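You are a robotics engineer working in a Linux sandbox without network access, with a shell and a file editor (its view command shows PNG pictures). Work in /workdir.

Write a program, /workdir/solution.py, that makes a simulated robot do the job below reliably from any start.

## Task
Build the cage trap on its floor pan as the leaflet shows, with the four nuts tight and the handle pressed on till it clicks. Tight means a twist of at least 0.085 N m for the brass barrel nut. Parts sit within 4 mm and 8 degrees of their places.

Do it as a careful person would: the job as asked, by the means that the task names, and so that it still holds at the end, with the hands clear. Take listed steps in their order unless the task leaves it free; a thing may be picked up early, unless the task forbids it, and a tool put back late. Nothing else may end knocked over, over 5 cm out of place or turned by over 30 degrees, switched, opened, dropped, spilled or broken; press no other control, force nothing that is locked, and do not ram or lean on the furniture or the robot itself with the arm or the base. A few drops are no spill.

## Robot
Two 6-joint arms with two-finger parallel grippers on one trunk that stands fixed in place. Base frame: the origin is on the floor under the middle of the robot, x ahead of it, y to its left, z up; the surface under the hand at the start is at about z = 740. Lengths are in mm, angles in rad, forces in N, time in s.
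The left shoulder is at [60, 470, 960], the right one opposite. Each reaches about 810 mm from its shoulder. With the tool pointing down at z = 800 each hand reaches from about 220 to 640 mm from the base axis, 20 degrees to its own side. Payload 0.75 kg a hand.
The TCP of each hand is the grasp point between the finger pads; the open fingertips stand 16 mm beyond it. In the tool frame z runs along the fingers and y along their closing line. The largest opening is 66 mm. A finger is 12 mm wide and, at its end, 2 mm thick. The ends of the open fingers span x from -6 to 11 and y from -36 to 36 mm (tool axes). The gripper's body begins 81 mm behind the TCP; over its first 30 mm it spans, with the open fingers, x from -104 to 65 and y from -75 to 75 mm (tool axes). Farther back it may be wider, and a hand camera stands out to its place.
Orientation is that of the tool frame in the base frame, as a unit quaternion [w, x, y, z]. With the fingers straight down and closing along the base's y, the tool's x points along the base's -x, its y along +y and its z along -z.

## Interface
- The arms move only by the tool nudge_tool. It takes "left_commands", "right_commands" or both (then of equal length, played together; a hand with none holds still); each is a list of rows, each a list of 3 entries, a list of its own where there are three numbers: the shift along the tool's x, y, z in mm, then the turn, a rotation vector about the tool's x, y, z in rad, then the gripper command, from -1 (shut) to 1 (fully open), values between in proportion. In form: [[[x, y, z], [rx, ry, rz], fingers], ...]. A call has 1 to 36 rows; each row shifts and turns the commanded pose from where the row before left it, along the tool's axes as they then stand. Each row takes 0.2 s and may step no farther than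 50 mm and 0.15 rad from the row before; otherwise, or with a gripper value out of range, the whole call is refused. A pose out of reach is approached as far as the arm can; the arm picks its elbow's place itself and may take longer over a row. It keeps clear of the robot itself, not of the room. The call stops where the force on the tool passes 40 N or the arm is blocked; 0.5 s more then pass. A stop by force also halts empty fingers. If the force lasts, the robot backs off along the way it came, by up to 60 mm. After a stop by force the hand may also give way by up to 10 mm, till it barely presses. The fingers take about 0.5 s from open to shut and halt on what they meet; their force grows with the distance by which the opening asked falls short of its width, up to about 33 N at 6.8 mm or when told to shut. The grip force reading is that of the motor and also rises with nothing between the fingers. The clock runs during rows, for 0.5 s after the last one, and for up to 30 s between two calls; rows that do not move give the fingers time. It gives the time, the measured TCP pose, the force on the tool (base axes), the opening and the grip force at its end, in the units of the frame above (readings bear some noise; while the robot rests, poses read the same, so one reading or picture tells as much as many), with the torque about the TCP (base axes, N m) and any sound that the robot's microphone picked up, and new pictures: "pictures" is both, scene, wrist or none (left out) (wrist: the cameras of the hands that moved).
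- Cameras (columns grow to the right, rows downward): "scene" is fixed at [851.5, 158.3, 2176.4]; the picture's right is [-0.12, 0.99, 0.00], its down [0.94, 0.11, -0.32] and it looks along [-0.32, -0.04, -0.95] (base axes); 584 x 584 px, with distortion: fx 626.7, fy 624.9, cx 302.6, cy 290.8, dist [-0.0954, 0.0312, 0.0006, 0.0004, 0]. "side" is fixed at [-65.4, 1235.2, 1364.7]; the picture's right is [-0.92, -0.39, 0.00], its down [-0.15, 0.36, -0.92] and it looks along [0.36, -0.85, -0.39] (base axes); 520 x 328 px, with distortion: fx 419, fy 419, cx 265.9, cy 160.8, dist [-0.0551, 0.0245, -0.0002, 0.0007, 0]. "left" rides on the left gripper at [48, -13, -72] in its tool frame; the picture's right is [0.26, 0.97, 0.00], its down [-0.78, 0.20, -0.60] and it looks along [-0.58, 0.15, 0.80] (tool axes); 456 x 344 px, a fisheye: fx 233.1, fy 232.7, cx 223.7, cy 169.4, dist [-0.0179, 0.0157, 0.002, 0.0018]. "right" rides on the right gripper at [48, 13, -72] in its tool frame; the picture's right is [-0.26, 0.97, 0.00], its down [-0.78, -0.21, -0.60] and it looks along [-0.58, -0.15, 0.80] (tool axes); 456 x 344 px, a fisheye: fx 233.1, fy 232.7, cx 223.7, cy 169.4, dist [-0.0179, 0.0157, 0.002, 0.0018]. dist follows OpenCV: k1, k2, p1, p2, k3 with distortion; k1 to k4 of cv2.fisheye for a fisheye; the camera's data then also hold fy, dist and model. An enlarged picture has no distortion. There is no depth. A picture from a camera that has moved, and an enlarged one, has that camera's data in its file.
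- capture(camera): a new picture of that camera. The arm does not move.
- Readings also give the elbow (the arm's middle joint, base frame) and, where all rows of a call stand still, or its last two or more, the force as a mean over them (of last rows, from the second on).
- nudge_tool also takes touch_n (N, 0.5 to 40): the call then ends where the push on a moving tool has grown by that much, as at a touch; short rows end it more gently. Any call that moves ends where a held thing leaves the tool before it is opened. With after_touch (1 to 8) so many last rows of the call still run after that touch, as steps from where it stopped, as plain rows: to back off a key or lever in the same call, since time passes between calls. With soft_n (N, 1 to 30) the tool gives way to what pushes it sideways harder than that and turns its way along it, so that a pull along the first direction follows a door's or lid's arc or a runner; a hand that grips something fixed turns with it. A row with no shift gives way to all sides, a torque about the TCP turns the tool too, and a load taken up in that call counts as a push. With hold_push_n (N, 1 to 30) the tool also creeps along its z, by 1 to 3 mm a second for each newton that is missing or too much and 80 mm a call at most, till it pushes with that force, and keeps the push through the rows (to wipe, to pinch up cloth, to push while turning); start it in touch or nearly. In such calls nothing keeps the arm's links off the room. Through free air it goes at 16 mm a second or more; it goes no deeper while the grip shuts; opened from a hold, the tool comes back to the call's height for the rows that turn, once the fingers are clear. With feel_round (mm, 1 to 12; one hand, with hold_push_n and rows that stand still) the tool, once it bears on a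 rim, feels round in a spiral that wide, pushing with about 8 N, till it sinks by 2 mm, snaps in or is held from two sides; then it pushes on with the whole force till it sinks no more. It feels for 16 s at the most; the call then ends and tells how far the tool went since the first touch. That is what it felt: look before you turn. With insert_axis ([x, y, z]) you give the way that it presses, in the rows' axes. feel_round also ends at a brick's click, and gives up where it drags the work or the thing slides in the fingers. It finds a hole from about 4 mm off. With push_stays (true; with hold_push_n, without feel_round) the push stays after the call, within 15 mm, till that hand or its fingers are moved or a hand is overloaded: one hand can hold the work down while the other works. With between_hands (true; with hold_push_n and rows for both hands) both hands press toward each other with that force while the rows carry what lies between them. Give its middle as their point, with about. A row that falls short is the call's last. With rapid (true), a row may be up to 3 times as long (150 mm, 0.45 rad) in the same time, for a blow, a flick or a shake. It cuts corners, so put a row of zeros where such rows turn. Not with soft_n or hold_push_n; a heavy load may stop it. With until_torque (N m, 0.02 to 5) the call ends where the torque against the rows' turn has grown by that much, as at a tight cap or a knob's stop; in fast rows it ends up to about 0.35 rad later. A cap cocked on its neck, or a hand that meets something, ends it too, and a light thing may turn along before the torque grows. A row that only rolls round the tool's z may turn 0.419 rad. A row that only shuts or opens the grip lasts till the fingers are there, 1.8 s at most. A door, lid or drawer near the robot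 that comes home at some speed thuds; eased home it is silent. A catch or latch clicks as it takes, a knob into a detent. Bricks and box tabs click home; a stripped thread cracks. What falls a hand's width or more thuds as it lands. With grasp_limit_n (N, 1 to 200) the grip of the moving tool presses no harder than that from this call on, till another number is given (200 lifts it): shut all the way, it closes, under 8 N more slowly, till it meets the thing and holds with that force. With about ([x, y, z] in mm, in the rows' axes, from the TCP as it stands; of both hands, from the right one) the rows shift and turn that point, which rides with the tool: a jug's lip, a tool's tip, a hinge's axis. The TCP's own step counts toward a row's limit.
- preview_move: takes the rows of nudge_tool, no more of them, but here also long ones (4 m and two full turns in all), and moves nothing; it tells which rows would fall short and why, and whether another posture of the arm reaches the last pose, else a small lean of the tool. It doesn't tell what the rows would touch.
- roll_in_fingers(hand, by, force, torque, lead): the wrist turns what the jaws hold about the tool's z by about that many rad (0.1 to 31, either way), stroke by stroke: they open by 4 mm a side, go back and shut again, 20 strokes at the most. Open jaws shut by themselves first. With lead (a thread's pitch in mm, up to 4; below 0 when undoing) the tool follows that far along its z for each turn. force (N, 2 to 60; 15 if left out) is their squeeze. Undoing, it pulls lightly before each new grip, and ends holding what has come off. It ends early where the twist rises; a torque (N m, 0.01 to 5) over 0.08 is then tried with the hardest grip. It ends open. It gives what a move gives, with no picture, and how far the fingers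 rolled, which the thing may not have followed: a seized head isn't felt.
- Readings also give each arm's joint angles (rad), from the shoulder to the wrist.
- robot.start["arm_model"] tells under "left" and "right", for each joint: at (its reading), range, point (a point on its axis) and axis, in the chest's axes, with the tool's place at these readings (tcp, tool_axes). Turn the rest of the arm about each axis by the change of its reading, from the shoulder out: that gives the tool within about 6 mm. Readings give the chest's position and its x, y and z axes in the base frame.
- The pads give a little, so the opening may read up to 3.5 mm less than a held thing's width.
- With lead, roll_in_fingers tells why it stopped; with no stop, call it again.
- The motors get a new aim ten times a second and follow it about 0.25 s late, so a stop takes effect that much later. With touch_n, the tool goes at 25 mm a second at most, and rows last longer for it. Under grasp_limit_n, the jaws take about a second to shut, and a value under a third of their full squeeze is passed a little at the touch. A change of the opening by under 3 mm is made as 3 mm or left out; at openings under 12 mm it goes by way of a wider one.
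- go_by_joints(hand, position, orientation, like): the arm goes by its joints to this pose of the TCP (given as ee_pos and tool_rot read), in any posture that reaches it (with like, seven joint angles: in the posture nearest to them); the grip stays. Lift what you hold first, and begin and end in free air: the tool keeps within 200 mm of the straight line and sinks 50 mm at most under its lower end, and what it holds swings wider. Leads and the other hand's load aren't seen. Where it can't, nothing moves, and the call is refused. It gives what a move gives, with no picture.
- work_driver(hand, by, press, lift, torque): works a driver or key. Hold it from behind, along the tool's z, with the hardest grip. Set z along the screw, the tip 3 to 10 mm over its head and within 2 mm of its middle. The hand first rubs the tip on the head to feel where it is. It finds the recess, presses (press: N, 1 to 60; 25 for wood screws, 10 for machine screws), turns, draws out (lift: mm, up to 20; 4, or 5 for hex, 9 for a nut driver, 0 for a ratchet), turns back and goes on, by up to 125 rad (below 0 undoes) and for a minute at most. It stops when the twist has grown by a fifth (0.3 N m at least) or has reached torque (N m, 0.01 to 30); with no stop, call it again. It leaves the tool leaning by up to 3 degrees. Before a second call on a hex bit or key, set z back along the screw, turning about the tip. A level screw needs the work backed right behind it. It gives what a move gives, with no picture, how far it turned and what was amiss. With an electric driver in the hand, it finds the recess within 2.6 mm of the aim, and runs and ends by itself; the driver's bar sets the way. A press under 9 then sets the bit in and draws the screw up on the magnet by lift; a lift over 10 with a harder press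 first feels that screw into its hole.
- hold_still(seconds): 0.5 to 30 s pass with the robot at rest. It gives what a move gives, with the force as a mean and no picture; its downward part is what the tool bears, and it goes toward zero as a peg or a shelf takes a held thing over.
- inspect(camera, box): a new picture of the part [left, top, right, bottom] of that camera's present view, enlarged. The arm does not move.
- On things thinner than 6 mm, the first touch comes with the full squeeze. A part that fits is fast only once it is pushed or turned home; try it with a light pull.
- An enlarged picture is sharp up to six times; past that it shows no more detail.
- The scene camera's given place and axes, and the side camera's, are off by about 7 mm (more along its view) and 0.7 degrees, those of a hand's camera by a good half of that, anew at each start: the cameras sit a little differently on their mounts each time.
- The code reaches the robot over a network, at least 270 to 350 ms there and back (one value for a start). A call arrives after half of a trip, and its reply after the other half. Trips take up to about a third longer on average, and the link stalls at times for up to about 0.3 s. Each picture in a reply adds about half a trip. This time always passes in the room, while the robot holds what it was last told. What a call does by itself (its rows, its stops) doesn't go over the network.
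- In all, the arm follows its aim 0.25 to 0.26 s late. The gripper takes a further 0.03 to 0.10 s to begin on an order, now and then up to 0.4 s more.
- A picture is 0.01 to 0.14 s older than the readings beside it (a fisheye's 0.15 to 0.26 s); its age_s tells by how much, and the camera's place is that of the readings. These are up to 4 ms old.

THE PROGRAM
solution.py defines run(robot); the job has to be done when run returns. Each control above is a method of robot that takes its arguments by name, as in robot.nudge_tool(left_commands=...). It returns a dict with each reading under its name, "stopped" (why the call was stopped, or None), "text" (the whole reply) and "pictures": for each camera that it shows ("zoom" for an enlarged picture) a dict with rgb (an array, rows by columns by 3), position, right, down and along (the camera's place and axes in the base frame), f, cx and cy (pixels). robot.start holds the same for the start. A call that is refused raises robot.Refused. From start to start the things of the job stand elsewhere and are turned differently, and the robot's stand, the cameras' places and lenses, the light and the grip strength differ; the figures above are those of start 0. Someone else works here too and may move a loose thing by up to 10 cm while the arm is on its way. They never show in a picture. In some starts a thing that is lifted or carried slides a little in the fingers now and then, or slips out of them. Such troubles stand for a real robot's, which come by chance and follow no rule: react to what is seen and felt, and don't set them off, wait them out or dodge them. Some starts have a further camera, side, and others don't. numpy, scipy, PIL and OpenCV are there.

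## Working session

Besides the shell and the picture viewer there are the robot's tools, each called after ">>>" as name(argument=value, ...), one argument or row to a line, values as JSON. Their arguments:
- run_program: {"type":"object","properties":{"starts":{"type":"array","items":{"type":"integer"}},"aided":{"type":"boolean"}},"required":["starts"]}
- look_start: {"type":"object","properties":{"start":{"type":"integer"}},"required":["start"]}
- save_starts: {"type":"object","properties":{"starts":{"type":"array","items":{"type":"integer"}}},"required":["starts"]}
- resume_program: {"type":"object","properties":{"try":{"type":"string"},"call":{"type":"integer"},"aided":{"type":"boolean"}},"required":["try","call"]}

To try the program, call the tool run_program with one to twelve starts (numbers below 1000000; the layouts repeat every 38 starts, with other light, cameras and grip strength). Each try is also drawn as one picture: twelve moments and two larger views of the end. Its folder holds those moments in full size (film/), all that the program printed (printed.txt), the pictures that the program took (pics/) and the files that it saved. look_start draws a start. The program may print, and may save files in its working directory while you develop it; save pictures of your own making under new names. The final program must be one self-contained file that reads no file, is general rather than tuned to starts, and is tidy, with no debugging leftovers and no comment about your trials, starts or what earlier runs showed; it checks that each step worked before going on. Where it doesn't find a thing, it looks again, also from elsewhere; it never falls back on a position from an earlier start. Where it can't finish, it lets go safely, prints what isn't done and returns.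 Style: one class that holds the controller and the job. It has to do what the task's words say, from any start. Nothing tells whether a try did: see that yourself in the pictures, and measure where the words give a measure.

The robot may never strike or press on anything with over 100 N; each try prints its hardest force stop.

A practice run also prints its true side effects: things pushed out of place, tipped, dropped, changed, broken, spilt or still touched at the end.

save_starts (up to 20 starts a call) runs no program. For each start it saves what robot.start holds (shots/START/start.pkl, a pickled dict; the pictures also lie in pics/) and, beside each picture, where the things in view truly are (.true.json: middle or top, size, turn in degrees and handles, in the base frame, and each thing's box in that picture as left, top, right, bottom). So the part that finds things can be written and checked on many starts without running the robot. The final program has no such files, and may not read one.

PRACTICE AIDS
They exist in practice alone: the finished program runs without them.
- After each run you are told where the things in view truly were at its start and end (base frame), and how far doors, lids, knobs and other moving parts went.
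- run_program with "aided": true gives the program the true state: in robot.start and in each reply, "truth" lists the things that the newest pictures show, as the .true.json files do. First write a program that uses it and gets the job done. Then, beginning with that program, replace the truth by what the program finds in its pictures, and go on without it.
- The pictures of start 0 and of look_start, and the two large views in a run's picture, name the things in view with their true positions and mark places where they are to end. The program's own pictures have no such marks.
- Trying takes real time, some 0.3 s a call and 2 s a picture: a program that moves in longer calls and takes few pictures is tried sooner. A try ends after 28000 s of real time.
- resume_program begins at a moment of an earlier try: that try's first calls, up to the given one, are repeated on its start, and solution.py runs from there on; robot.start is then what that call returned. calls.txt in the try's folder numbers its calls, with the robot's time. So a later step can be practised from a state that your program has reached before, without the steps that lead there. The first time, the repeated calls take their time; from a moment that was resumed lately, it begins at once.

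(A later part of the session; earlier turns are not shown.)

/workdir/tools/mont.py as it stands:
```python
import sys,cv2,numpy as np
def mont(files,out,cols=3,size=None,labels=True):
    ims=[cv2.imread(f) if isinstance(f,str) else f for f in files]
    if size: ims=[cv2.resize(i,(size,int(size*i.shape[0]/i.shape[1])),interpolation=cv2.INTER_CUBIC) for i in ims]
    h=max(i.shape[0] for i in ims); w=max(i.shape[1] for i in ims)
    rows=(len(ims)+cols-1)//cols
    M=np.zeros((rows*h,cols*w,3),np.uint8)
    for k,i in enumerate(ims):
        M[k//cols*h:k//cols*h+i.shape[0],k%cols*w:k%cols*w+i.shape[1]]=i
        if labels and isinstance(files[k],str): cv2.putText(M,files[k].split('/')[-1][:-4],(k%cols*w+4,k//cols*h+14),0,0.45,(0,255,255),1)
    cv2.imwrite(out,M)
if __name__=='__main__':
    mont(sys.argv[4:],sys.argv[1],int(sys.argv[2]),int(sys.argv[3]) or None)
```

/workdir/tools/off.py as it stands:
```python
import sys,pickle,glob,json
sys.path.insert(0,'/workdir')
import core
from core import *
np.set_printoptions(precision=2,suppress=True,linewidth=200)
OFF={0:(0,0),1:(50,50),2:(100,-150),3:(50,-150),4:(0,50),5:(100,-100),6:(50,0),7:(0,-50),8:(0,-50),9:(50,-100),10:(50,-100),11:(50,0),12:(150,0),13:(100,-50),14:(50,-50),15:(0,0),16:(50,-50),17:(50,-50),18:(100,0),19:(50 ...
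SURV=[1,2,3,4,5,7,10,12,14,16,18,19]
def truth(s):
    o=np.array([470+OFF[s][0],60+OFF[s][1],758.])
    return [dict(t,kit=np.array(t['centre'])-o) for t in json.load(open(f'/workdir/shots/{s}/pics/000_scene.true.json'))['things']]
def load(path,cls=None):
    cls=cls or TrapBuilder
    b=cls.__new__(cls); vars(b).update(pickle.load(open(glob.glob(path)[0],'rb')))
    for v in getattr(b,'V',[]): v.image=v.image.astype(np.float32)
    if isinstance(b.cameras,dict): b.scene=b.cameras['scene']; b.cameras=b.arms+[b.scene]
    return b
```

>>> run_program(
  starts=[20,23,24,26],
  aided=true,
)

```text
start 20: the program ran to its end; ended at 2329 s after 1104 calls; force stops 0; side effects: none; picture: runs/026_start20/film.png
truly, at the start (base frame, mm): yellow treadle middle [375.0, 132.0, 778.0], turned -90.0 degrees; orange bait cup middle [330.0, 329.0, 771.0], turned 74.0 degrees; grooved corner post middle [438.0, -193.0, 810.0], turned -90.0 degrees; grooved corner post middle [438.0, -255.0, 810.0], turned -90.0 degrees; grooved corner post middle [438.0, -317.0, 810.0], turned -90.0 degrees; grooved corner post middle [438.0, -379.0, 810.0], turned -90.0 degrees; long green side panel middle [605.0, 310.0, 808.0], turned -90.0 degrees; long green side panel middle [540.0, 310.0, 808.0], turned -90.0 degrees; green end panel middle [415.0, 395.0, 808.0], turned 0.0 degrees; low grey bait guard middle [415.0, 325.0, 789.0], turned 0.0 degrees; red drop shutter middle [415.0, 252.0, 825.0], turned 0.0 degrees; trap roof middle [565.0, -290.0, 786.0], turned -90.0 degrees; blue trigger lever middle [349.0, -1.0, 766.0], turned 57.0 degrees; brass barrel nut middle [301.0, -404.0, 746.0], turned 86.0 degrees; brass barrel nut middle [396.0, -258.0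, 766.0], turned -35.0 degrees; brass barrel nut middle [348.0, -262.0, 766.0], turned -102.0 degrees
truly, at the end (base frame, mm): yellow treadle middle [522.0, 2.0, 773.0], turned -90.0 degrees; orange bait cup middle [521.0, 92.0, 774.0], turned 37.0 degrees; grooved corner post middle [569.0, 118.0, 813.0], turned -179.0 degrees; grooved corner post middle [471.0, 118.0, 813.0], turned -90.0 degrees; grooved corner post middle [472.0, -97.0, 813.0], turned 0.0 degrees; grooved corner post middle [570.0, -97.0, 813.0], turned 85.0 degrees; long green side panel middle [469.0, 10.0, 815.0], turned -90.0 degrees; long green side panel middle [574.0, 11.0, 815.0], turned -90.0 degrees; green end panel middle [520.0, 121.0, 815.0], turned -180.0 degrees; low grey bait guard middle [521.0, 62.0, 792.0], turned -179.0 degrees; red drop shutter middle [415.0, 250.0, 825.0], turned 0.0 degrees; trap roof middle [521.0, 10.0, 882.0], turned -89.0 degrees; blue trigger lever middle [349.0, -1.0, 766.0], turned 57.0 degrees; brass barrel nut middle [573.0, 120.0, 877.0], turned 172.0 degrees; brass barrel nut middle [573.0, -100.0, 881.0], turned -51.0 degrees; brass barrel nut middle [348.0, -262.0, 766.0], turned -102.0 degrees
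Trying again, since the left arm was stopped: stopped in row 5 (left hand): the held thing left the tool; the commanded pose is now the measured one.
Trying again, since the right arm was stopped: stopped in row 6 (right hand): the held thing left the tool; the commanded pose is now the measured one.
Trying again, since the right arm was stopped: stopped in row 7 (right hand): the held thing left the tool; the commanded pose is now the measured one.
Trying again, since the right arm was stopped: stopped in row 6 (right hand): the held thing left the tool; the commanded pose is now the measured one.
Trying again, since the right arm was stopped: stopped in row 5 (right hand): the held thing left the tool; the commanded pose is now the measured one.
Trying again, since the right arm was stopped: stopped in row 8 (right hand): the held thing left the tool; the commanded pose is now the measured one.
Trying again, since the right arm was stopped: stopped in row 6 (right hand): the held thing left the tool; the commanded pose is now the measured one.
Trying again, since the right arm was stopped: stopped in row 34 (right hand): the held thing left the tool; the commanded pose is now the measured one.
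Trying again, since the right arm was stopped: stopped in row 6 (right hand): the held thing left the tool; the commanded pose is now the measured one.
Trying again, since the right arm was stopped: stopped in row 7 (right hand): the held thing left the tool; the commanded pose is now the measured one.
Trying again, since the right arm was stopped: stopped in row 6 (right hand): the held thing left the tool; the commanded pose is now the measured one.
Trying again, since the right arm was stopped: stopped in row 7 (right hand): the held thing left the tool; the commanded pose is now the measured one.
Trying again, since the right arm was stopped: stopped in row 6 (right hand): the held thing left the tool; the commanded pose is now the measured one.
Trying again, since the right arm was stopped: stopped in row 6 (right hand): the held thing left the tool; the commanded pose is now the measured one.
Stopped, since the nut does not get to its place. Not done: nut, nut, nut, handle, lever, shutter.

start 23: the program ran to its end; ended at 1925 s after 958 calls; force stops 0; side effects: none; picture: runs/026_start23/film.png
truly, at the start (base frame, mm): yellow treadle middle [375.0, 183.0, 778.0], turned -90.0 degrees; orange bait cup middle [280.0, 62.0, 756.0], turned -90.0 degrees; grooved corner post middle [438.0, -143.0, 810.0], turned -90.0 degrees; grooved corner post middle [438.0, -205.0, 810.0], turned -90.0 degrees; grooved corner post middle [438.0, -267.0, 810.0], turned -90.0 degrees; grooved corner post middle [438.0, -329.0, 810.0], turned -90.0 degrees; long green side panel middle [605.0, 360.0, 808.0], turned -90.0 degrees; long green side panel middle [540.0, 360.0, 808.0], turned -90.0 degrees; green end panel middle [415.0, 445.0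, 808.0], turned 0.0 degrees; low grey bait guard middle [415.0, 375.0, 789.0], turned 0.0 degrees; red drop shutter middle [415.0, 302.0, 825.0], turned 0.0 degrees; trap roof middle [565.0, -240.0, 786.0], turned -90.0 degrees; blue trigger lever middle [303.0, -236.0, 758.0], turned -146.0 degrees; brass barrel nut middle [382.0, 33.0, 766.0], turned -160.0 degrees; brass barrel nut middle [387.0, -254.0, 766.0], turned 34.0 degrees; brass barrel nut middle [474.0, -317.0, 766.0], turned -44.0 degrees
truly, at the end (base frame, mm): yellow treadle middle [519.0, 53.0, 773.0], turned -90.0 degrees; orange bait cup middle [521.0, 143.0, 774.0], turned 116.0 degrees; grooved corner post middle [570.0, 168.0, 813.0], turned 179.0 degrees; grooved corner post middle [471.0, 168.0, 813.0], turned -89.0 degrees; grooved corner post middle [471.0, -46.0, 813.0], turned -2.0 degrees; grooved corner post middle [569.0, -47.0, 813.0], turned 89.0 degrees; long green side panel middle [468.0, 60.0, 815.0], turned -90.0 degrees; long green side panel middle [573.0, 60.0, 815.0], turned -90.0 degrees; green end panel middle [519.0, 172.0, 815.0], turned 180.0 degrees; low grey bait guard middle [520.0, 112.0, 792.0], turned 180.0 degrees; red drop shutter middle [520.0, -50.0, 832.0], turned 0.0 degrees; trap roof middle [519.0, 61.0, 882.0], turned -90.0 degrees; blue trigger lever middle [519.0, -14.0, 877.0], turned -89.0 degrees; brass barrel nut middle [572.0, 170.0, 877.0], turned 170.0 degrees; brass barrel nut middle [467.0, -50.0, 877.0], turned 133.0 degrees; brass barrel nut middle [468.0, 170.0, 877.0], turned -100.0 degrees
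Trying again, since the right hand is held up.
Trying again, since the left arm was stopped: stopped in row 32 (left hand): the held thing left the tool; the commanded pose is now the measured one.
Trying again, since the lever has shifted.
Trying again, since the lever is not where it was.
Trying again, since the shutter has shifted.

start 24: the program ran to its end; ended at 1978 s after 968 calls; force stops 0; side effects: none; picture: runs/026_start24/film.png
truly, at the start (base frame, mm): yellow treadle middle [375.0, 32.0, 778.0], turned -90.0 degrees; orange bait cup middle [441.0, -251.0, 771.0], turned -170.0 degrees; grooved corner post middle [438.0, -293.0, 810.0], turned -90.0 degrees; grooved corner post middle [438.0, -355.0, 810.0], turned -90.0 degrees; grooved corner post middle [438.0, -417.0, 810.0], turned -90.0 degrees; grooved corner post middle [438.0, -479.0, 810.0], turned -90.0 degrees; long green side panel middle [605.0, 210.0, 808.0], turned -90.0 degrees; long green side panel middle [540.0, 210.0, 808.0], turned -90.0 degrees; green end panel middle [415.0, 295.0, 808.0], turned 0.0 degrees; low grey bait guard middle [415.0, 225.0, 789.0], turned 0.0 degrees; red drop shutter middle [415.0, 152.0, 825.0], turned 0.0 degrees; trap roof middle [565.0, -390.0, 786.0], turned -90.0 degrees; blue trigger lever middle [308.0, 133.0, 745.0], turned -84.0 degrees; brass barrel nut middle [420.0, -162.0, 766.0], turned 159.0 degrees; brass barrel nut middle [360.0, -365.0, 766.0], turned -90.0 degrees; brass barrel nut middle [359.0, -470.0, 766.0], turned -177.0 degrees
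truly, at the end (base frame, mm): yellow treadle middle [522.0, -96.0, 773.0], turned -89.0 degrees; orange bait cup middle [520.0, -6.0, 774.0], turned -54.0 degrees; grooved corner post middle [569.0, 18.0, 813.0], turned 180.0 degrees; grooved corner post middle [571.0, -196.0, 813.0], turned 91.0 degrees; grooved corner post middle [471.0, 17.0, 813.0], turned -89.0 degrees; grooved corner post middle [473.0, -197.0, 813.0], turned -1.0 degrees; long green side panel middle [470.0, -90.0, 815.0], turned -89.0 degrees; long green side panel middle [573.0, -89.0, 815.0], turned -89.0 degrees; green end panel middle [519.0, 20.0, 815.0], turned -179.0 degrees; low grey bait guard middle [521.0, -38.0, 792.0], turned 1.0 degrees; red drop shutter middle [522.0, -199.0, 832.0], turned -180.0 degrees; trap roof middle [520.0, -89.0, 882.0], turned -90.0 degrees; blue trigger lever middle [521.0, -164.0, 877.0], turned -88.0 degrees; brass barrel nut middle [470.0, -200.0, 877.0], turned 136.0 degrees; brass barrel nut middle [468.0, 20.0, 877.0], turned 110.0 degrees; brass barrel nut middle [572.0, 21.0, 877.0], turned 87.0 degrees
Trying again, since the right arm has no free way.
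Trying again, since the right arm was stopped: stopped in row 4 (right hand): the held thing left the tool; the commanded pose is now the measured one.
Trying again, since the right arm was stopped: stopped in row 5 (right hand): the held thing left the tool; the commanded pose is now the measured one.
Trying again, since the handle has shifted.
Trying again, since the lever sticks 3 mm above its place.

start 26: the program ran to its end; ended at 2180 s after 1026 calls; force stops 0; side effects: none; picture: runs/026_start26/film.png
truly, at the start (base frame, mm): yellow treadle middle [425.0, 182.0, 778.0], turned -90.0 degrees; orange bait cup middle [667.0, 59.0, 771.0], turned 179.0 degrees; grooved corner post middle [488.0, -143.0, 810.0], turned -90.0 degrees; grooved corner post middle [488.0, -205.0, 810.0], turned -90.0 degrees; grooved corner post middle [488.0, -267.0, 810.0], turned -90.0 degrees; grooved corner post middle [488.0, -329.0, 810.0], turned -90.0 degrees; long green side panel middle [655.0, 360.0, 808.0], turned -90.0 degrees; long green side panel middle [590.0, 360.0, 808.0], turned -90.0 degrees; green end panel middle [465.0, 445.0, 808.0], turned 0.0 degrees; low grey bait guard middle [465.0, 375.0, 789.0], turned 0.0 degrees; red drop shutter middle [465.0, 302.0, 825.0], turned 0.0 degrees; trap roof middle [615.0, -240.0, 786.0], turned -90.0 degrees; blue trigger lever middle [353.0, -283.0, 745.0], turned -89.0 degrees; brass barrel nut middle [390.0, -105.0, 766.0], turned 116.0 degrees; brass barrel nut middle [421.0, -311.0, 766.0], turned -100.0 degrees; brass barrel nut middle [448.0, -368.0, 766.0], turned 164.0 degrees
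truly, at the end (base frame, mm): yellow treadle middle [570.0, 52.0, 773.0], turned -91.0 degrees; orange bait cup middle [570.0, 143.0, 774.0], turned -123.0 degrees; grooved corner post middle [520.0, -47.0, 813.0], turned 1.0 degrees; grooved corner post middle [620.0, 166.0, 813.0], turned 176.0 degrees; grooved corner post middle [618.0, -47.0, 813.0], turned 89.0 degrees; grooved corner post middle [521.0, 168.0, 813.0], turned -90.0 degrees; long green side panel middle [517.0, 61.0, 815.0], turned -90.0 degrees; long green side panel middle [621.0, 60.0, 815.0], turned -90.0 degrees; green end panel middle [571.0, 171.0, 815.0], turned 180.0 degrees; low grey bait guard middle [570.0, 112.0, 792.0], turned -180.0 degrees; red drop shutter middle [569.0, -49.0, 832.0], turned 0.0 degrees; trap roof middle [570.0, 61.0, 882.0], turned -90.0 degrees; blue trigger lever middle [570.0, -14.0, 877.0], turned -90.0 degrees; brass barrel nut middle [623.0, 169.0, 877.0], turned 125.0 degrees; brass barrel nut middle [517.0, -50.0, 877.0], turned 146.0 degrees; brass barrel nut middle [621.0, -51.0, 877.0], turned -144.0 degrees
Trying again, since the handle is not where it was.
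Trying again, since the lever has shifted.
Trying again, since the lever has shifted.
Trying again, since the lever has shifted.
Trying again, since the lever has shifted.
```

```bash
cd /workdir; grep -n "RECOVER R\|=====\|SOUND" runs/026_start20/log.txt | cut -c1-150 | grep -v RECOVER; cat tools/lg.sh; sed -n '/def send/,/def glide/p' src/c_motion.py
```

```text
49:[87 t143 w276] ===== treadle [ 0.  -7.5  3. ]
71:[111 t183 w340] ===== bait cup [ 0. 82.  3.]
95:[138 t230 w417] ===== bait guard [ 0. 52.  3.]
114:[160 t270 w485] ===== corner post [ 52. 110.   3.]
138:[187 t331 w571] SOUND stopped in row 5 (left hand): the held thing left the tool; the commanded pose is now the measured one None
166:[224 t388 w680] ===== corner post [  52. -110.    3.]
198:[260 t447 w800] ===== corner post [-52. 110.   3.]
246:[314 t532 w931] ===== corner post [ -52. -110.    3.]
255:[323 t552 w995] SOUND stopped in row 6 (right hand): the held thing left the tool; the commanded pose is now the measured one None
367:[669 t1452 w2503] ===== long panel [52.  0.  7.]
396:[701 t1506 w2605] ===== long panel [-52.   0.   7.]
420:[728 t1556 w2681] ===== end panel [  0. 110.   7.]
443:[754 t1602 w2751] ===== roof [  0.   0. 108.]
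466:[780 t1647 w2818] ===== nut [ 52.  110.  115.8]
538:[882 t1950 w3336] ===== nut [  52.  -110.   115.8]
565:[914 t2005 w3401] SOUND stopped in row 7 (right hand): the held thing left the tool; the commanded pose is now the measured one None
573:[927 t2029 w3433] SOUND stopped in row 6 (right hand): the held thing left the tool; the commanded pose is now the measured one None
581:[940 t2053 w3470] SOUND stopped in row 5 (right hand): the held thing left the tool; the commanded pose is now the measured one None
590:[954 t2077 w3504] SOUND stopped in row 8 (right hand): the held thing left the tool; the commanded pose is now the measured one None
600:[969 t2104 w3540] SOUND stopped in row 6 (right hand): the held thing left the tool; the commanded pose is now the measured one None
609:[983 t2135 w3585] SOUND stopped in row 34 (right hand): the held thing left the tool; the commanded pose is now the measured one None
620:[999 t2160 w3613] SOUND stopped in row 6 (right hand): the held thing left the tool; the commanded pose is now the measured one None
631:[1015 t2187 w3652] SOUND stopped in row 7 (right hand): the held thing left the tool; the commanded pose is now the measured one None
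639:[1028 t2211 w3685] SOUND stopped in row 6 (right hand): the held thing left the tool; the commanded pose is now the measured one None
648:[1042 t2237 w3719] SOUND stopped in row 7 (right hand): the held thing left the tool; the commanded pose is now the measured one None
658:[1059 t2265 w3755] SOUND stopped in row 6 (right hand): the held thing left the tool; the commanded pose is now the measured one None
671:[1077 t2293 w3782] SOUND stopped in row 6 (right hand): the held thing left the tool; the commanded pose is now the measured one None
#!/bin/bash
# lg.sh RUN FROM TO [m]  : log lines between calls; m = with motion lines
awk -v a=$2 -v b=$3 '{n=substr($1,2)+0} n>=a&&n<=b' /workdir/runs/$1/log.txt | { [ -z "$4" ] && grep -v "]     " || cat; } | sed 's/  */ /g; s/\[ /[/g; s/ \]/]/g; s/ w[0-9]*\]/]/; s/\. / /g; s/\.\]/]/g' | cut -c1-${W:-210}
    def send(self, arm, commands, jaws=None, **options):
        """Plays one row for each joint command, with the jaws' opening for each row or for all."""
        tools = chain(np.vstack([arm.command, commands]))[:, -1]
        steps = between(np.eye(4), inv(tools[:-1]) @ tools[1:]).round(7)
        jaws = np.broadcast_to(arm.jaws if jaws is None else jaws, len(steps))
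        rows = [[step[:3].tolist(), step[3:].tolist(), float(2 * gap / WIDE - 1)] for step, gap in zip(steps, jaws)]
        if (norm(steps.reshape(-1, 2, 3), axis=2) > [49, 0.148]).any():
            options["rapid"] = True
        for first in range(0, len(rows), 36):
            self.note(self.robot.nudge_tool(**{arm.name + "_commands": rows[first:first + 36]}, **options))
            last = min(first + 36, len(rows)) - 1
            arm.command, arm.jaws = commands[last], jaws[last]
            if self.reply["stopped"]:
                reason, arm.command = self.reply["stopped"], arm.joints
                self.synchronise(arm, self.at_ease(arm))
                raise RuntimeError(f"the {arm.name} arm was stopped: {reason}")

    def follow(self, arm, postures, jaws=None, touching=False, rest=False, **options):
        """Moves through the postures, one a row, and stands still wherever the jaws are to change.

        The commands make up for sag, for friction and for the miss, which each free move tells more about.
        """
        torque = self.burden(arm, postures)
        heading = np.clip(np.diff(postures, axis=0, prepend=[arm.joints]) / LEAST_STEP, -1, 1)
        friction = STICTION + STICTION_GAIN * abs(torque)
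        effects = np.concatenate([inv(jacobian(chain(postures.clip(JOINT_LOW, JOINT_HIGH)))),
                                  [np.eye(6)] * len(postures), heading[:, None] * np.eye(6)], 1)
        memory = MISS_MEMORY ** np.arange(1, len(postures) + 1)[:, None]
        commands = postures - SAG * torque + heading * friction - np.einsum("nk,nkj->nj", memory * arm.miss, effects)
        arm.miss = memory[-1] * arm.miss
        arm.miss_doubt = np.outer(memory[-1], memory[-1]) * arm.miss_doubt + np.diag((1 - memory[-1] ** 2) * MISS_SIZE ** 2)

        jaws = np.broadcast_to(arm.jaws if jaws is None else jaws, len(postures))
        pauses = np.flatnonzero(np.r_[np.diff(jaws, prepend=arm.jaws), rest])
        self.send(arm, np.insert(commands, pauses, np.vstack([arm.command, commands])[pauses], 0),
                  np.insert(jaws, pauses, jaws.take(pauses, mode="clip")), **options)
        if not touching:
            self.expect(arm, postures[-1], 16)
            effect, noise = effects[-1], 0.0007 + (1 - abs(heading[-1])) * friction[-1]
            gain = arm.miss_doubt @ effect @ inv(effect.T @ arm.miss_doubt @ effect + np.diag(noise ** 2))
            arm.miss += gain @ (arm.joints - postures[-1])
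            arm.miss_doubt -= gain @ effect.T @ arm.miss_doubt

    def expect(self, arm, posture, mm):
        if not is_near(self.tool(arm), self.tool(arm, posture), mm, 0.1):
            raise RuntimeError(f"the {arm.name} hand is held up")

    def paced(self, arm, postures, mm, rad):
        """A dense path resampled to rows of at most this shift and turn, easing in and out."""
        tools = self.tool(arm, postures)
        steps = between(tools[:-1], tools[1:])
        rows = np.max([norm(steps[:, :3], axis=1) / mm, norm(steps[:, 3:], axis=1) / rad,
                       abs(np.diff(postures, axis=0)).max(1) / (2 * rad)], 0)
        clock = np.r_[0, np.cumsum(rows + 1e-6)]
        count = np.arange(np.ceil(clock[-1] + 1.2) if clock[-1] > 0.3 else 1)
        ticks = np.cumsum(np.minimum(np.minimum(0.6 + count, 0.4 + 0.4 * count[::-1]), 1))
        return np.stack([np.interp(ticks / ticks[-1] * clock[-1], clock, column) for column in postures.T], 1)

    def travel(self, arm, goal, jaws=WIDE, margin=14.0):
        """Moves through free air to a posture and comes to rest; the other arm makes way if need be."""
        other, stops = self.other(arm), self.route(arm, goal, jaws, margin)
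        if stops is None and not other.held and (way := self.route(other, self.lookout(other))):
            self.traverse(other, way)
            stops = self.route(arm, goal, jaws, margin)
        if stops is None:
            raise RuntimeError(f"the {arm.name} arm has no free way")
        self.traverse(arm, stops, jaws)

    def traverse(self, arm, stops, jaws=WIDE):
        way = np.concatenate([self.sweep(arm, a, b, 10) for a, b in itertools.pairwise([arm.joints] + stops)])
        rows = self.paced(arm, way, *((32, 0.16) if arm.held else (45, 0.25)))
        self.follow(arm, rows, self.course(arm, rows, stops[-1], jaws)[1], rest=True)

    def lookout(self, arm):
        """The posture beside the board from which an idle arm's camera overlooks it."""
        return self.solve(arm, shift([-160, 530 * arm.side, 260]) @ turn(Z, -1.5 * arm.side) @ turn(Y, np.pi))

    def park(self, arm):
        if abs(arm.joints - self.lookout(arm)).max() > 0.1:
            self.travel(arm, self.lookout(arm))

    def line(self, arm, goal):
        """The postures on the tool's straight way to a pose."""
        start = self.tool(arm)
        postures = self.solve(arm, motion(np.linspace(0, 1, 20)[:, None] * between(start, goal), start[:3, 3]) @ start)
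        if self.leeway(postures).min() < -0.07 or abs(np.diff(postures, axis=0)).max() > 0.5:
            raise RuntimeError(f"the {arm.name} arm does not reach")
        return postures

    def glide(self, arm, goal, pace=15.0, **options):
```

```bash
cd /workdir && W=200 tools/lg.sh 026_start20 900 985 m; echo; W=170 tools/lg.sh 026_start20 314 669 | grep -v "part \|register" 
```

```text
[901 t1980] observe confirm nut True match 0.58 0.57 0.58 0.59 370 step [-0.1 -0.5 -0 0.1 9.9 0] at [51.9 -110.5 123.8] true [52 -110 124]
[903 t1987] l traverse<travel<park<make_way 17 at [-160 531.9 250.6] miss [0.2 -1.1 1.6 4.8 -5.4 -2.7] F [2.9 0 0.6] [0.03 -0.07 -0.02] o 65.9
[904 t1990] r traverse<travel<tighten 8 at [56 -108.4 159] miss [4.1 1 8.2 9.1 -16.7 -1.2] F [1.5 0 1.4] [0.02 -0.11 -0.09] o 27.3
[905 t1993] l traverse<watch<tighten 12 at [57.1 144.5 225.2] miss [-0.3 -0.6 2.6 2.6 -2.2 -5.2] F [-5.2 1.3 0.3] [0.05 -0.07 0.07] o 65.9
[907 t1993] observe measure nut True match 0.48 0.36 0.48 0.48 325 step [3.4 2.6 2.3 -1.7 -2.7 0] at [55.2 -107.9 126.1] true [52 -110 124]
[908 t1996] r glide<tighten 4 at [52.1 -110.5 123.6] miss [-1.3 -2.6 -4.2 -6.2 11.5 -1.8] F [-4.7 -2.4 -0.3] [-0.07 0.09 0.05] o 27.3
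[909 t1997] r settle<spin<tighten 1 at [52.1 -109.4 123.6] miss [-1.3 -1.5 -4.2 -5.5 10.7 -1.2] F [-5.3 -3.1 -0.2] [-0.05 0.01 0] o 27.3
[910 t1998] r settle<spin<tighten 1 at [52.1 -107.9 125.1] miss [-1.4 -0 -2.7 -3.6 5.6 3.4] F [2.5 0 -1.4] [-0.05 0.06 0.06] o 27.3
[911 t1999] r settle<spin<tighten 1 at [56 -106.4 134.1] miss [2.6 1.5 6.3 9.5 -18.6 -2.8] F [6.5 3.3 -0.5] [-0.05 0.04 0] o 27.3
[912 t2000] r settle<spin<tighten 1 at [55.4 -107.4 131.6] miss [1.9 0.5 3.8 1 -5.7 1.3] F [0.3 -0.7 0.5] [0.06 -0.05 -0.07] o 27.3
[913 t2002] r settle<spin<tighten 1 at [51.7 -109.4 124.4] miss [-1.8 -1.5 -3.4 -6.8 8.8 -2.5] F [5.5 2 -0.3] [-0.09 0.09 0.07] o 27.3
[914 t2005] SOUND stopped in row 7 (right hand): the held thing left the tool; the commanded pose is now the measured one None
[915 t2006] RECOVER RuntimeError: the right arm was stopped: stopped in row 7 (right hand): the held thing left the tool; the commanded pose is now the measured one
[919 t2012] r glide<back_off<recover<recover 5 at [40.8 -145.7 171.4] miss [0.9 0.6 2.2 1.9 -1.4 2.2] F [4.5 2.7 -1] [0.04 -0.11 -0.04] o 10.1
[921 t2016] l traverse<travel<park<make_way 12 at [-156.8 531.3 248.6] miss [3.4 -1.7 -0.4 2.8 -0.3 0.6] F [3.8 0.8 -0.1] [0 0 0.02] o 65.9
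[922 t2018] r traverse<travel<tighten 5 at [53.7 -108 153] miss [1.8 1.4 2.3 4.4 -12.6 -3] F [1 1.3 0.7] [-0.01 -0.06 -0.07] o 26.1
[923 t2022] l traverse<watch<tighten 12 at [-17.8 74.5 239.2] miss [0.4 -0.2 -1.4 0.2 2.1 -2.1] F [-2.9 2.2 0.5] [0 0.04 -0.06] o 65.9
[925 t2022] observe measure nut True match 0.46 0.46 0.47 0.47 335 step [-1.1 -0.1 -1.1 0.2 -4.5 0] at [54.2 -108 125] true [52 -109 124]
[926 t2025] r glide<tighten 4 at [52.3 -108.8 125.8] miss [-1.1 -0.9 -0.8 -0.8 2.2 -0.4] F [0.9 -0.7 1.3] [-0.1 0.05 0.04] o 26.1
[927 t2029] SOUND stopped in row 6 (right hand): the held thing left the tool; the commanded pose is now the measured one None
[928 t2030] RECOVER RuntimeError: the right arm was stopped: stopped in row 6 (right hand): the held thing left the tool; the commanded pose is now the measured one
[932 t2036] r glide<back_off<recover<recover 5 at [43.2 -144.6 171.4] miss [0.3 1.1 1.5 1.6 -1.5 3.4] F [4.5 3 -0.6] [0.04 -0.09 -0.06] o 10.1
[934 t2040] l traverse<travel<park<make_way 13 at [-159.2 533.9 248.3] miss [1 0.9 -0.7 -0.1 -1.7 -0.9] F [3.2 1.1 1.3] [0 -0.07 0] o 65.9
[935 t2043] r traverse<travel<tighten 5 at [54.4 -108.6 156.8] miss [2.5 0.8 6.1 7.7 -17.3 -6.2] F [0.7 0.7 1.1] [0 -0.08 -0.06] o 26.1
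[936 t2046] l traverse<watch<tighten 13 at [59.4 75 190.2] miss [-2.2 -3.2 0.2 -0.5 -0.5 -0.9] F [-4.4 1.3 1] [0.02 0.02 -0.1] o 65.9
[938 t2046] observe measure nut True match 0.49 0.49 0.50 0.52 347 step [0.2 -0 0.4 -1.4 -2.3 0] at [54.4 -108 125.4] true [52 -109 124]
[939 t2050] r glide<tighten 4 at [53.4 -109 126] miss [0 -1.1 -1.2 -3.8 4.4 -3.3] F [0.1 0.2 0.7] [-0.06 0.06 0.04] o 26.1
[940 t2053] SOUND stopped in row 5 (right hand): the held thing left the tool; the commanded pose is now the measured one None
[941 t2054] RECOVER RuntimeError: the right arm was stopped: stopped in row 5 (right hand): the held thing left the tool; the commanded pose is now the measured one
[945 t2059] r glide<back_off<recover<recover 5 at [45.9 -146.1 183.3] miss [0.4 0.5 1.5 0 -9 2.5] F [4.7 1.7 -1.5] [0.01 -0.14 -0.02] o 10.1
[947 t2064] l traverse<travel<park<make_way 13 at [-159.4 533.2 249.2] miss [0.8 0.3 0.2 2.6 -3.3 -5.9] F [2.9 0.3 0.8] [-0.04 -0.08 0] o 65.9
[948 t2066] r traverse<travel<tighten 4 at [53 -109.7 147.6] miss [1.1 -0.3 -3.1 -0.6 4.5 2.1] F [-1.4 -0.5 -0.1] [0 -0.12 -0.07] o 26.1
[949 t2070] l traverse<watch<tighten 12 at [60.7 110.8 254.6] miss [-0.2 -1.2 0.5 1.8 -0.4 0] F [-5.1 1.3 -1] [0.01 0.04 -0.07] o 65.9
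[951 t2070] observe measure nut True match 0.47 0.48 0.48 0.47 327 step [-0.5 -0.7 -0 5.3 -3.2 0] at [53.9 -108.7 125.4] true [51 -111 124]
[952 t2073] r glide<tighten 4 at [52.2 -108.1 131.6] miss [-1.3 0 4.6 0.7 -4.7 0.2] F [0.6 0.1 1.1] [-0.03 0.06 0.06] o 26.1
[953 t2074] r settle<spin<tighten 1 at [52.9 -107.3 126.7] miss [-0.5 0.8 -0.3 0.2 2.9 1.3] F [-4.5 -2.3 1.1] [-0.03 -0.03 -0.02] o 26.1
[954 t2077] SOUND stopped in row 8 (right hand): the held thing left the tool; the commanded pose is now the measured one None
[955 t2078] RECOVER RuntimeError: the right arm was stopped: stopped in row 8 (right hand): the held thing left the tool; the commanded pose is now the measured one
[959 t2084] r glide<back_off<recover<recover 5 at [32.6 -145.1 162.6] miss [-0.1 0.5 1 2.6 0.1 2] F [5.1 1.4 -0.7] [0 -0.09 0.02] o 10.1
[961 t2088] l traverse<travel<park<make_way 13 at [-159.9 534.3 249.7] miss [0.3 1.3 0.7 2.8 -2.3 0.6] F [2.6 0.1 0.9] [-0.02 -0.11 0.02] o 65.9
[962 t2091] r traverse<travel<tighten 7 at [55.8 -109.7 155.9] miss [3.9 -0.3 5.2 7.5 -18.6 -1.3] F [0.8 0.2 0.2] [0.03 -0.1 -0.05] o 26.1
[963 t2095] l traverse<watch<tighten 13 at [18.1 56.2 234.5] miss [-0.3 -0.5 0.8 -1.8 -3.6 2.7] F [-0.9 1 1] [0.02 0.05 -0.07] o 65.9
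[965 t2095] observe measure nut True match 0.43 0.45 0.44 0.45 337 step [1.8 1.4 -0.2 -3.4 -4.2 -0] at [55.7 -107.3 125.2] true [53 -109 124]
[966 t2098] r glide<tighten 4 at [53.2 -109.4 125.2] miss [-0.2 -1.5 -1.7 0.4 3 -3.1] F [0.2 0.4 1.4] [-0.04 0.05 0.05] o 26.1
[967 t2099] r settle<spin<tighten 1 at [52.3 -107.3 124.1] miss [-1.1 0.6 -2.8 -0.2 6.3 1.9] F [-3.5 -2.7 -0.1] [0.02 -0.09 -0.02] o 26.1
[968 t2100] r settle<spin<tighten 1 at [52.2 -107.7 127.4] miss [-1.2 0.2 0.5 -2 4.8 1.3] F [1.5 1.3 -1.3] [-0.01 0.02 0.04] o 26.1
[969 t2104] SOUND stopped in row 6 (right hand): the held thing left the tool; the commanded pose is now the measured one None
[970 t2105] RECOVER RuntimeError: the right arm was stopped: stopped in row 6 (right hand): the held thing left the tool; the commanded pose is now the measured one
[974 t2110] r glide<back_off<recover<recover 5 at [43.8 -146.5 173.7] miss [1.1 -0.1 0.4 0.1 -7.8 0.8] F [3.4 3.2 0.2] [0.04 -0.11 -0.07] o 10.1
[976 t2115] l traverse<travel<park<make_way 13 at [-160.9 533 249.7] miss [-0.7 -0 0.7 1.1 -0.6 0.9] F [3.5 0.8 -0.1] [-0.02 -0.09 0.01] o 65.9
[977 t2117] r traverse<travel<tighten 5 at [53.4 -108.1 149.9] miss [1.5 1.3 -0.8 2.3 -6.6 -0.9] F [1.9 1.3 0] [0 -0.07 -0.08] o 26.1
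[978 t2121] l traverse<watch<tighten 11 at [-51.3 116 248.9] miss [-1.8 0.8 -1.6 -0.1 5.9 3.2] F [-1.7 1.2 -0.7] [-0.07 0.06 -0.07] o 65.9
[980 t2121] observe measure nut True match 0.48 0.48 0.49 0.49 324 step [-2 -0.1 -0.5 1.6 1.2 0] at [53.8 -107.5 124.7] true [51 -110 124]
[981 t2124] r glide<tighten 4 at [51.8 -109.1 126.5] miss [-1.6 -1.2 0 -3.4 7.2 1] F [-1.1 -0.1 1.3] [-0.06 0.03 0.04] o 26.1
[982 t2125] r settle<spin<tighten 1 at [53.5 -107.7 126.7] miss [0.1 0.2 0.2 -1.1 2.4 1] F [-3.8 -1.2 1] [-0.03 0.09 0.07] o 26.1
[983 t2135] SOUND stopped in row 34 (right hand): the held thing left the tool; the commanded pose is now the measured one None
[984 t2136] RECOVER RuntimeError: the right arm was stopped: stopped in row 34 (right hand): the held thing left the tool; the commanded pose is now the measured one

[314 t532] saved post
[314 t532] ===== corner post [-52 -110 3]
[315 t532] PLAN corner post right pinch [3 0 90] z [0 -0.26 -0.97] -> [-52 -110 3] [0.26 -0 -0.97] q [0.8 0.71 1.18 -0.24 1.14 0.93] drop 0 cost 0.66 room 0 cpu 0.01
[317 t541] observe locate corner post True match 0.61 0.28 0.19 0.47 318 step [-0.4 -0.2 -0 -1.7 1 -7.5] at [-82.4 -327.2 52.5] true [-82 -327 52]
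[321 t547] shut right (20, 200) 19.5 27.9 F [3.1 1.8 -0.2] [-0.05 0.08 -0.02]
[323 t552] SOUND stopped in row 6 (right hand): the held thing left the tool; the commanded pose is now the measured one None
[324 t553] RECOVER RuntimeError: the right arm was stopped: stopped in row 6 (right hand): the held thing left the tool; the commanded pose is now the measured one
[330 t556] observe confirm corner post False match 0.11 0.10 0.08 0.08 501 step [0 0 0 0 0 0] at [-82.4 -327.2 52.5] true [-44 -257 52]
[641 t1399] PLAN corner post right pinch [3 0 90] z [0.22 -0.31 -0.92] -> [-52 -110 3] [0.38 -0 -0.92] q [0.85 0.65 1.33 -0.4 0.98 -2.07] drop 0 cost 0.81 room 0 cpu 0.01
[643 t1415] observe locate corner post True match 0.49 0.43 0.22 0.34 213 step [-0.4 -0.1 -0 -0.9 1.5 1.3] at [-43.9 -257.2 52.5] true [-44 -257 52]
[646 t1420] shut right (20, 200) 19.5 28.2 F [-2.1 -1.4 3.1] [0.09 0.08 -0.01]
[651 t1427] observe gauge corner post True match 0.66 0.37 0.39 0.40 533 step [0.2 0.4 0.4 7.8 -1.8 1.9] at [-49.3 -106.3 188.4] true [-49 -106 188]
[656 t1434] observe gauge corner post True match 0.62 0.32 0.38 0.42 544 step [-0.2 0.1 -0.5 0.7 3.1 3.4] at [-48.9 -107.2 165.9] true [-49 -108 165]
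[668 t1452] observe confirm corner post True match 0.63 0.35 0.45 0.47 508 step [1 0.5 0 -0.1 4.9 -0.4] at [-48 -106.5 55.5] true [-48 -107 55]
[669 t1452] saved post
[669 t1452] ===== long panel [52 0 7]
```

```bash
cd /workdir && sed -n '/def glide/,$p' src/c_motion.py; sed -n '/def at_ease/,/def send/p' src/c_motion.py; cat tools/nuts.py
```

```text
    def glide(self, arm, goal, pace=15.0, **options):
        """Moves the tool straight to a pose, by this many mm a row."""
        self.follow(arm, self.paced(arm, self.line(arm, goal), pace, 0.1), **options)

    def settle(self, arm, goal, tolerance, points=PINCH[None]):
        """Corrects the tool's pose till these of its points are within a tolerance (x, y, z), or it meets something."""
        for most in (12, 9, 8, 7, 7):
            self.expect(arm, self.solve(arm, goal), most)
            misses = apply(self.tool(arm), points) - apply(goal, points)
            if self.reply[arm.name + "_ft_force"] @ unit(misses.mean(0)) > 9:
                self.send(arm, self.at_ease(arm)[None])
                return
            if norm(misses / tolerance, axis=1).max() < 1:
                return
            self.follow(arm, self.solve(arm, goal)[None])

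    def shut(self, arm, width, squeeze):
        """Shuts the fingers and checks that they have met something of this width."""
        self.send(arm, arm.command[None], 0, grasp_limit_n=squeeze)
        if not max(width - 5, 0.9) < arm.opening < width + 4:
            met = arm.opening
            self.loosen(arm, max(width, met) + 10)
            self.back_off(arm)
            raise RuntimeError(f"the {arm.name} hand shut to {met} mm instead of {width} mm")

    def loosen(self, arm, opening):
        """Stops pushing, then opens the fingers."""
        commands, arm.held = np.array([self.at_ease(arm)] * 2), None
        self.send(arm, commands, [arm.jaws, opening])

    def back_off(self, arm):
        """Draws the open hand back along its fingers, or upward if there is no room behind it."""
        goals = backed(self.tool(arm), BACK, [0, 1, 4])
        room = self.clearance(arm, self.solve(arm, goals), self.obstacles(arm), arm.opening, 1)
        self.glide(arm, goals[room.clip(max=-2).argmax()], rest=True)
    def at_ease(self, arm):
        """The command that keeps the arm where it is, without pushing."""
        return arm.joints - SAG * self.burden(arm, arm.joints)

    @staticmethod
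    def burden(arm, postures):
        return gravity_torque(postures, arm.held.shape.mass if arm.held else 0)

    def send(self, arm, commands, jaws=None, **options):
import re,sys,numpy as np
for f in sys.argv[1:]:
    print(f); s=''
    for l in open('/workdir/runs/'+f+'/log.txt'):
        m=re.match(r'\[(\d+).*?\]\s+([lr]) (\S+) (\d+) at \[(.*?)\] miss \[(.*?)\] F \[(.*?)\] \[(.*?)\] o ([\d.]+)',l)
        if '===== ' in l and s: print(s); s=''
        if k:=re.search(r'observe measure.* at \[(.*?)\] true (.*)',l): s+=' M%.1f(%s)'%(float(k[1].split()[2])-119,k[2].split()[-1].strip('].'))
        if not m: continue
        if m[3].startswith(('tighten','spin')) and float(m[9])<20: s+=' %s'%m[9]
        if m[3].startswith('wring'): s+=' <%s:%d>'%(m[9],100*float(m[8].split()[2])) if float(m[9])<20 else '\n   '
    print(s)
```

```bash
cd /workdir && python3 tools/mont.py v/a.png 2 900 runs/026_start20/dbg/0901* runs/026_start20/dbg/0907* runs/026_start20/dbg/0938* runs/026_start20/dbg/0965* ; cat > /tmp/a.py <<'E'
from off import *
f=open('/workdir/runs/026_start20/mov.pkl','rb')
try:
  while 1:
    m=pickle.load(f)
    if m['arm']=='right' and 903<m['n']<955: print(m['n'],m['who'],len(m['postures']),'goal',m['postures'][-1],'q-goal',((m['q']-m['postures'][-1])*1e3).round(),'q-cmd',((m['q']-m['c'])*1e3).round())
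except EOFError: pass
E
cd tools; PYTHONPATH=$PYTHONPATH:. python3 /tmp/a.py; cd ..; grep "register right" runs/026_start20/log.txt | sed 's/  */ /g' | cut -c1-170; python3 tools/nuts.py 026_start20 | head -20
```

```text
904 traverse 8 goal [ 0.44  1.04  0.49  0.59  1.45 -1.23] q-goal [ -2.  18. -59.  -1.  18.  13.] q-cmd [  0.  28. -45.  -8.  18.  15.]
908 glide 4 goal [ 0.44  1.07  0.48  0.6   1.43 -1.26] q-goal [-3. -3. 19. -0. -1. -2.] q-cmd [-6. 12.  0. -7. 11.  5.]
909 settle 1 goal [ 0.44  1.07  0.48  0.6   1.43 -1.26] q-goal [-1.  0. 12. -0. -0. -0.] q-cmd [-6. 11. 11. -7.  3.  1.]
910 settle 1 goal [ 0.44  1.07  0.48  0.6   1.43 -1.26] q-goal [ 1.  3.  2. -1.  3. -1.] q-cmd [-5. 35. 13. -7.  7.  1.]
911 settle 1 goal [ 0.44  1.07  0.48  0.6   1.43 -1.26] q-goal [  0.  -9.  -0.   2. -12.  -5.] q-cmd [ 1. 32. 12. -5. -4. -4.]
912 settle 1 goal [ 0.44  1.07  0.48  0.6   1.43 -1.26] q-goal [ -0.  16. -45.  -4.  20.  12.] q-cmd [  1.  25. -36.  -7.  13.   9.]
913 settle 1 goal [ 0.44  1.07  0.48  0.6   1.43 -1.26] q-goal [-0. -8. 25. -2. -6. -1.] q-cmd [ -4.  40.  -1. -10.   8.   8.]
919 glide 5 goal [ 0.51  0.55  1.31  0.31  0.76 -0.51] q-goal [-1.  1. -8.  2.  6. -2.] q-cmd [ 2. 37. -4. -1.  6. -1.]
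922 traverse 5 goal [ 0.44  1.04  0.49  0.59  1.45 -1.23] q-goal [  2.  -3.  -0.  -1. -11.  -2.] q-cmd [ 4. 11.  3. -7. -7.  2.]
926 glide 4 goal [ 0.44  1.08  0.48  0.6   1.43 -1.26] q-goal [ -1. -12.  25.   2.  -9.  -7.] q-cmd [-0. -2. 28. -5. -9. -5.]
932 glide 5 goal [ 0.5   0.57  1.29  0.36  0.77 -0.61] q-goal [ 1.  1. -6.  2.  4. -2.] q-cmd [ 3. 38. -2. -1.  4. -1.]
935 traverse 5 goal [ 0.44  1.04  0.49  0.59  1.45 -1.23] q-goal [  0. -12.   5.  -0. -14.  -2.] q-cmd [  3.   1.  11.  -6. -12.   1.]
939 glide 4 goal [ 0.44  1.08  0.48  0.6   1.43 -1.26] q-goal [-1.  1.  0. -3.  2.  4.] q-cmd [-3.  4.  7. -8.  1.  6.]
945 glide 5 goal [ 0.47  0.59  1.22  0.45  0.88 -0.8 ] q-goal [ 1. -3.  2. -1. -6. -5.] q-cmd [ 4. 35.  6. -4. -7. -3.]
948 traverse 4 goal [ 0.44  1.04  0.49  0.59  1.45 -1.23] q-goal [ -2.  20. -30.   1.  13.   5.] q-cmd [  1.  27. -12.  -7.   8.   4.]
952 glide 4 goal [ 0.44  1.08  0.48  0.6   1.43 -1.26] q-goal [  1. -20.  25.  -0.  -8.  -5.] q-cmd [-2. -2. 20. -6. -0. -2.]
953 settle 1 goal [ 0.44  1.08  0.48  0.6   1.43 -1.26] q-goal [ 1.  5. -8.  1.  5.  3.] q-cmd [ 4.  5. 20. -6. -1. -1.]
[24 t56 w87] register right True match 0.71 1115 step [ 9.73 4.92 -15.93 -47.75 60.19 19.98] moved [-10.69 -5.42 15.05 47.65 -59.95 -19.94]
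[26 t62 w96] register right True match 0.72 879 step [ 0.46 1.72 -2.97 8.13 1.82 -14.67] moved [-0.51 -1.62 2.88 -8.21 -2.09 14.48]
[28 t66 w101] register right True match 0.69 862 step [-2.94 3.94 2.54 2.45 6.25 8.09] moved [ 2.89 -4.02 -2.45 -2.51 -6.56 -7.72]
[30 t70 w107] register right True match 0.74 1107 step [-0.12 -0.77 -0.31 2.22 0.22 0.58] moved [ 0.11 0.71 0.28 -1.81 -0.1 -0.61]
[32 t72 w111] register right True match 0.75 1063 step [ 0.1 -1.61 0.29 1.41 -0.67 1.92] moved [-0.07 1.59 -0.34 -1.68 0.27 -2.31]
[34 t78 w119] register right True match 0.73 872 step [-0.2 -0.21 -0.2 -0.02 -0.47 -0.24] moved [ 0.15 0.16 0.15 -0.09 0.35 0.19]
[36 t81 w124] register right True match 0.74 824 step [ 0.03 0.4 0.11 0.09 -0.69 -0.43] moved [-0.06 -0.26 -0.13 0.02 0.17 0.12]
[38 t84 w128] register right True match 0.71 832 step [-0.18 0.18 -0.13 1.05 -1.38 1.15] moved [ 0.09 -0.01 0.07 -0.4 0.65 -0.42]
[40 t86 w132] register right True match 0.75 1060 step [-0.13 0.16 -0.16 -0.72 -0.9 -0.57] moved [ 0.08 -0.11 0.09 0.35 0.44 0.26]
[47 t91 w152] register right True match 0.72 2051 step [ 0.65 -0.01 0.87 -2.32 -0.78 -1.38] moved [-0.65 -0.07 -0.79 1.84 0.71 0.82]
[338 t566 w1023] register right True match 0.71 1640 step [ 0.27 -0.42 0.07 0.48 -0. -0.19] moved [-0.19 0.25 -0.03 -0.31 -0.05 0.01]
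[389 t704 w1268] register right True match 0.75 1024 step [ 0.03 0.14 0.45 -0.14 -1.15 -1.36] moved [ 0.03 -0.17 -0.28 0.25 0.32 0.48]
[434 t826 w1452] register right True match 0.74 1515 step [-0.17 0.07 0.42 -3.38 1.19 -0.2 ] moved [ 0.1 -0.16 -0.15 0.94 -0.26 0.19]
[484 t967 w1654] register right True match 0.74 2126 step [ 0.02 -0.17 0.28 -0.84 -2. -1.08] moved [-0.04 0.07 -0.22 0.19 0.81 0.37]
[533 t1101 w1877] register right True match 0.75 1593 step [ 0.16 -0.38 -0.37 -0.44 0.52 0.25] moved [-0.09 0.16 0.17 0.16 -0.29 -0.17]
[584 t1241 w2119] register right True match 0.74 2214 step [ 0.04 -0.25 0.33 0.04 -1.12 -1.35] moved [-0.02 0.12 -0.15 -0.06 0.29 0.3 ]
[634 t1386 w2358] register right True match 0.76 1621 step [-0.04 -0.06 -0.1 -1.12 0.43 0.48] moved [ 0.02 0.01 0.06 0.29 -0.08 -0.15]
026_start20
 M4.6(124) M3.5(122) M1.9(120) M0.8(119) M0.7(119) <12.9:10> <12.9:8> <12.5:3> <12.5:9> <12.1:12> <12.1:20> <12.1:18>
    <12.1:27> <12.5:28> <12.5:25> <12.9:14> <12.9:15> <12.9:7> <12.5:2>
   
 M7.1(124) M6.0(124) M6.4(124) M6.4(124) M6.2(124) M5.7(124) M5.6(123) M5.7(123) M5.5(123) M4.7(123) M4.1(123) M4.5(123)
```

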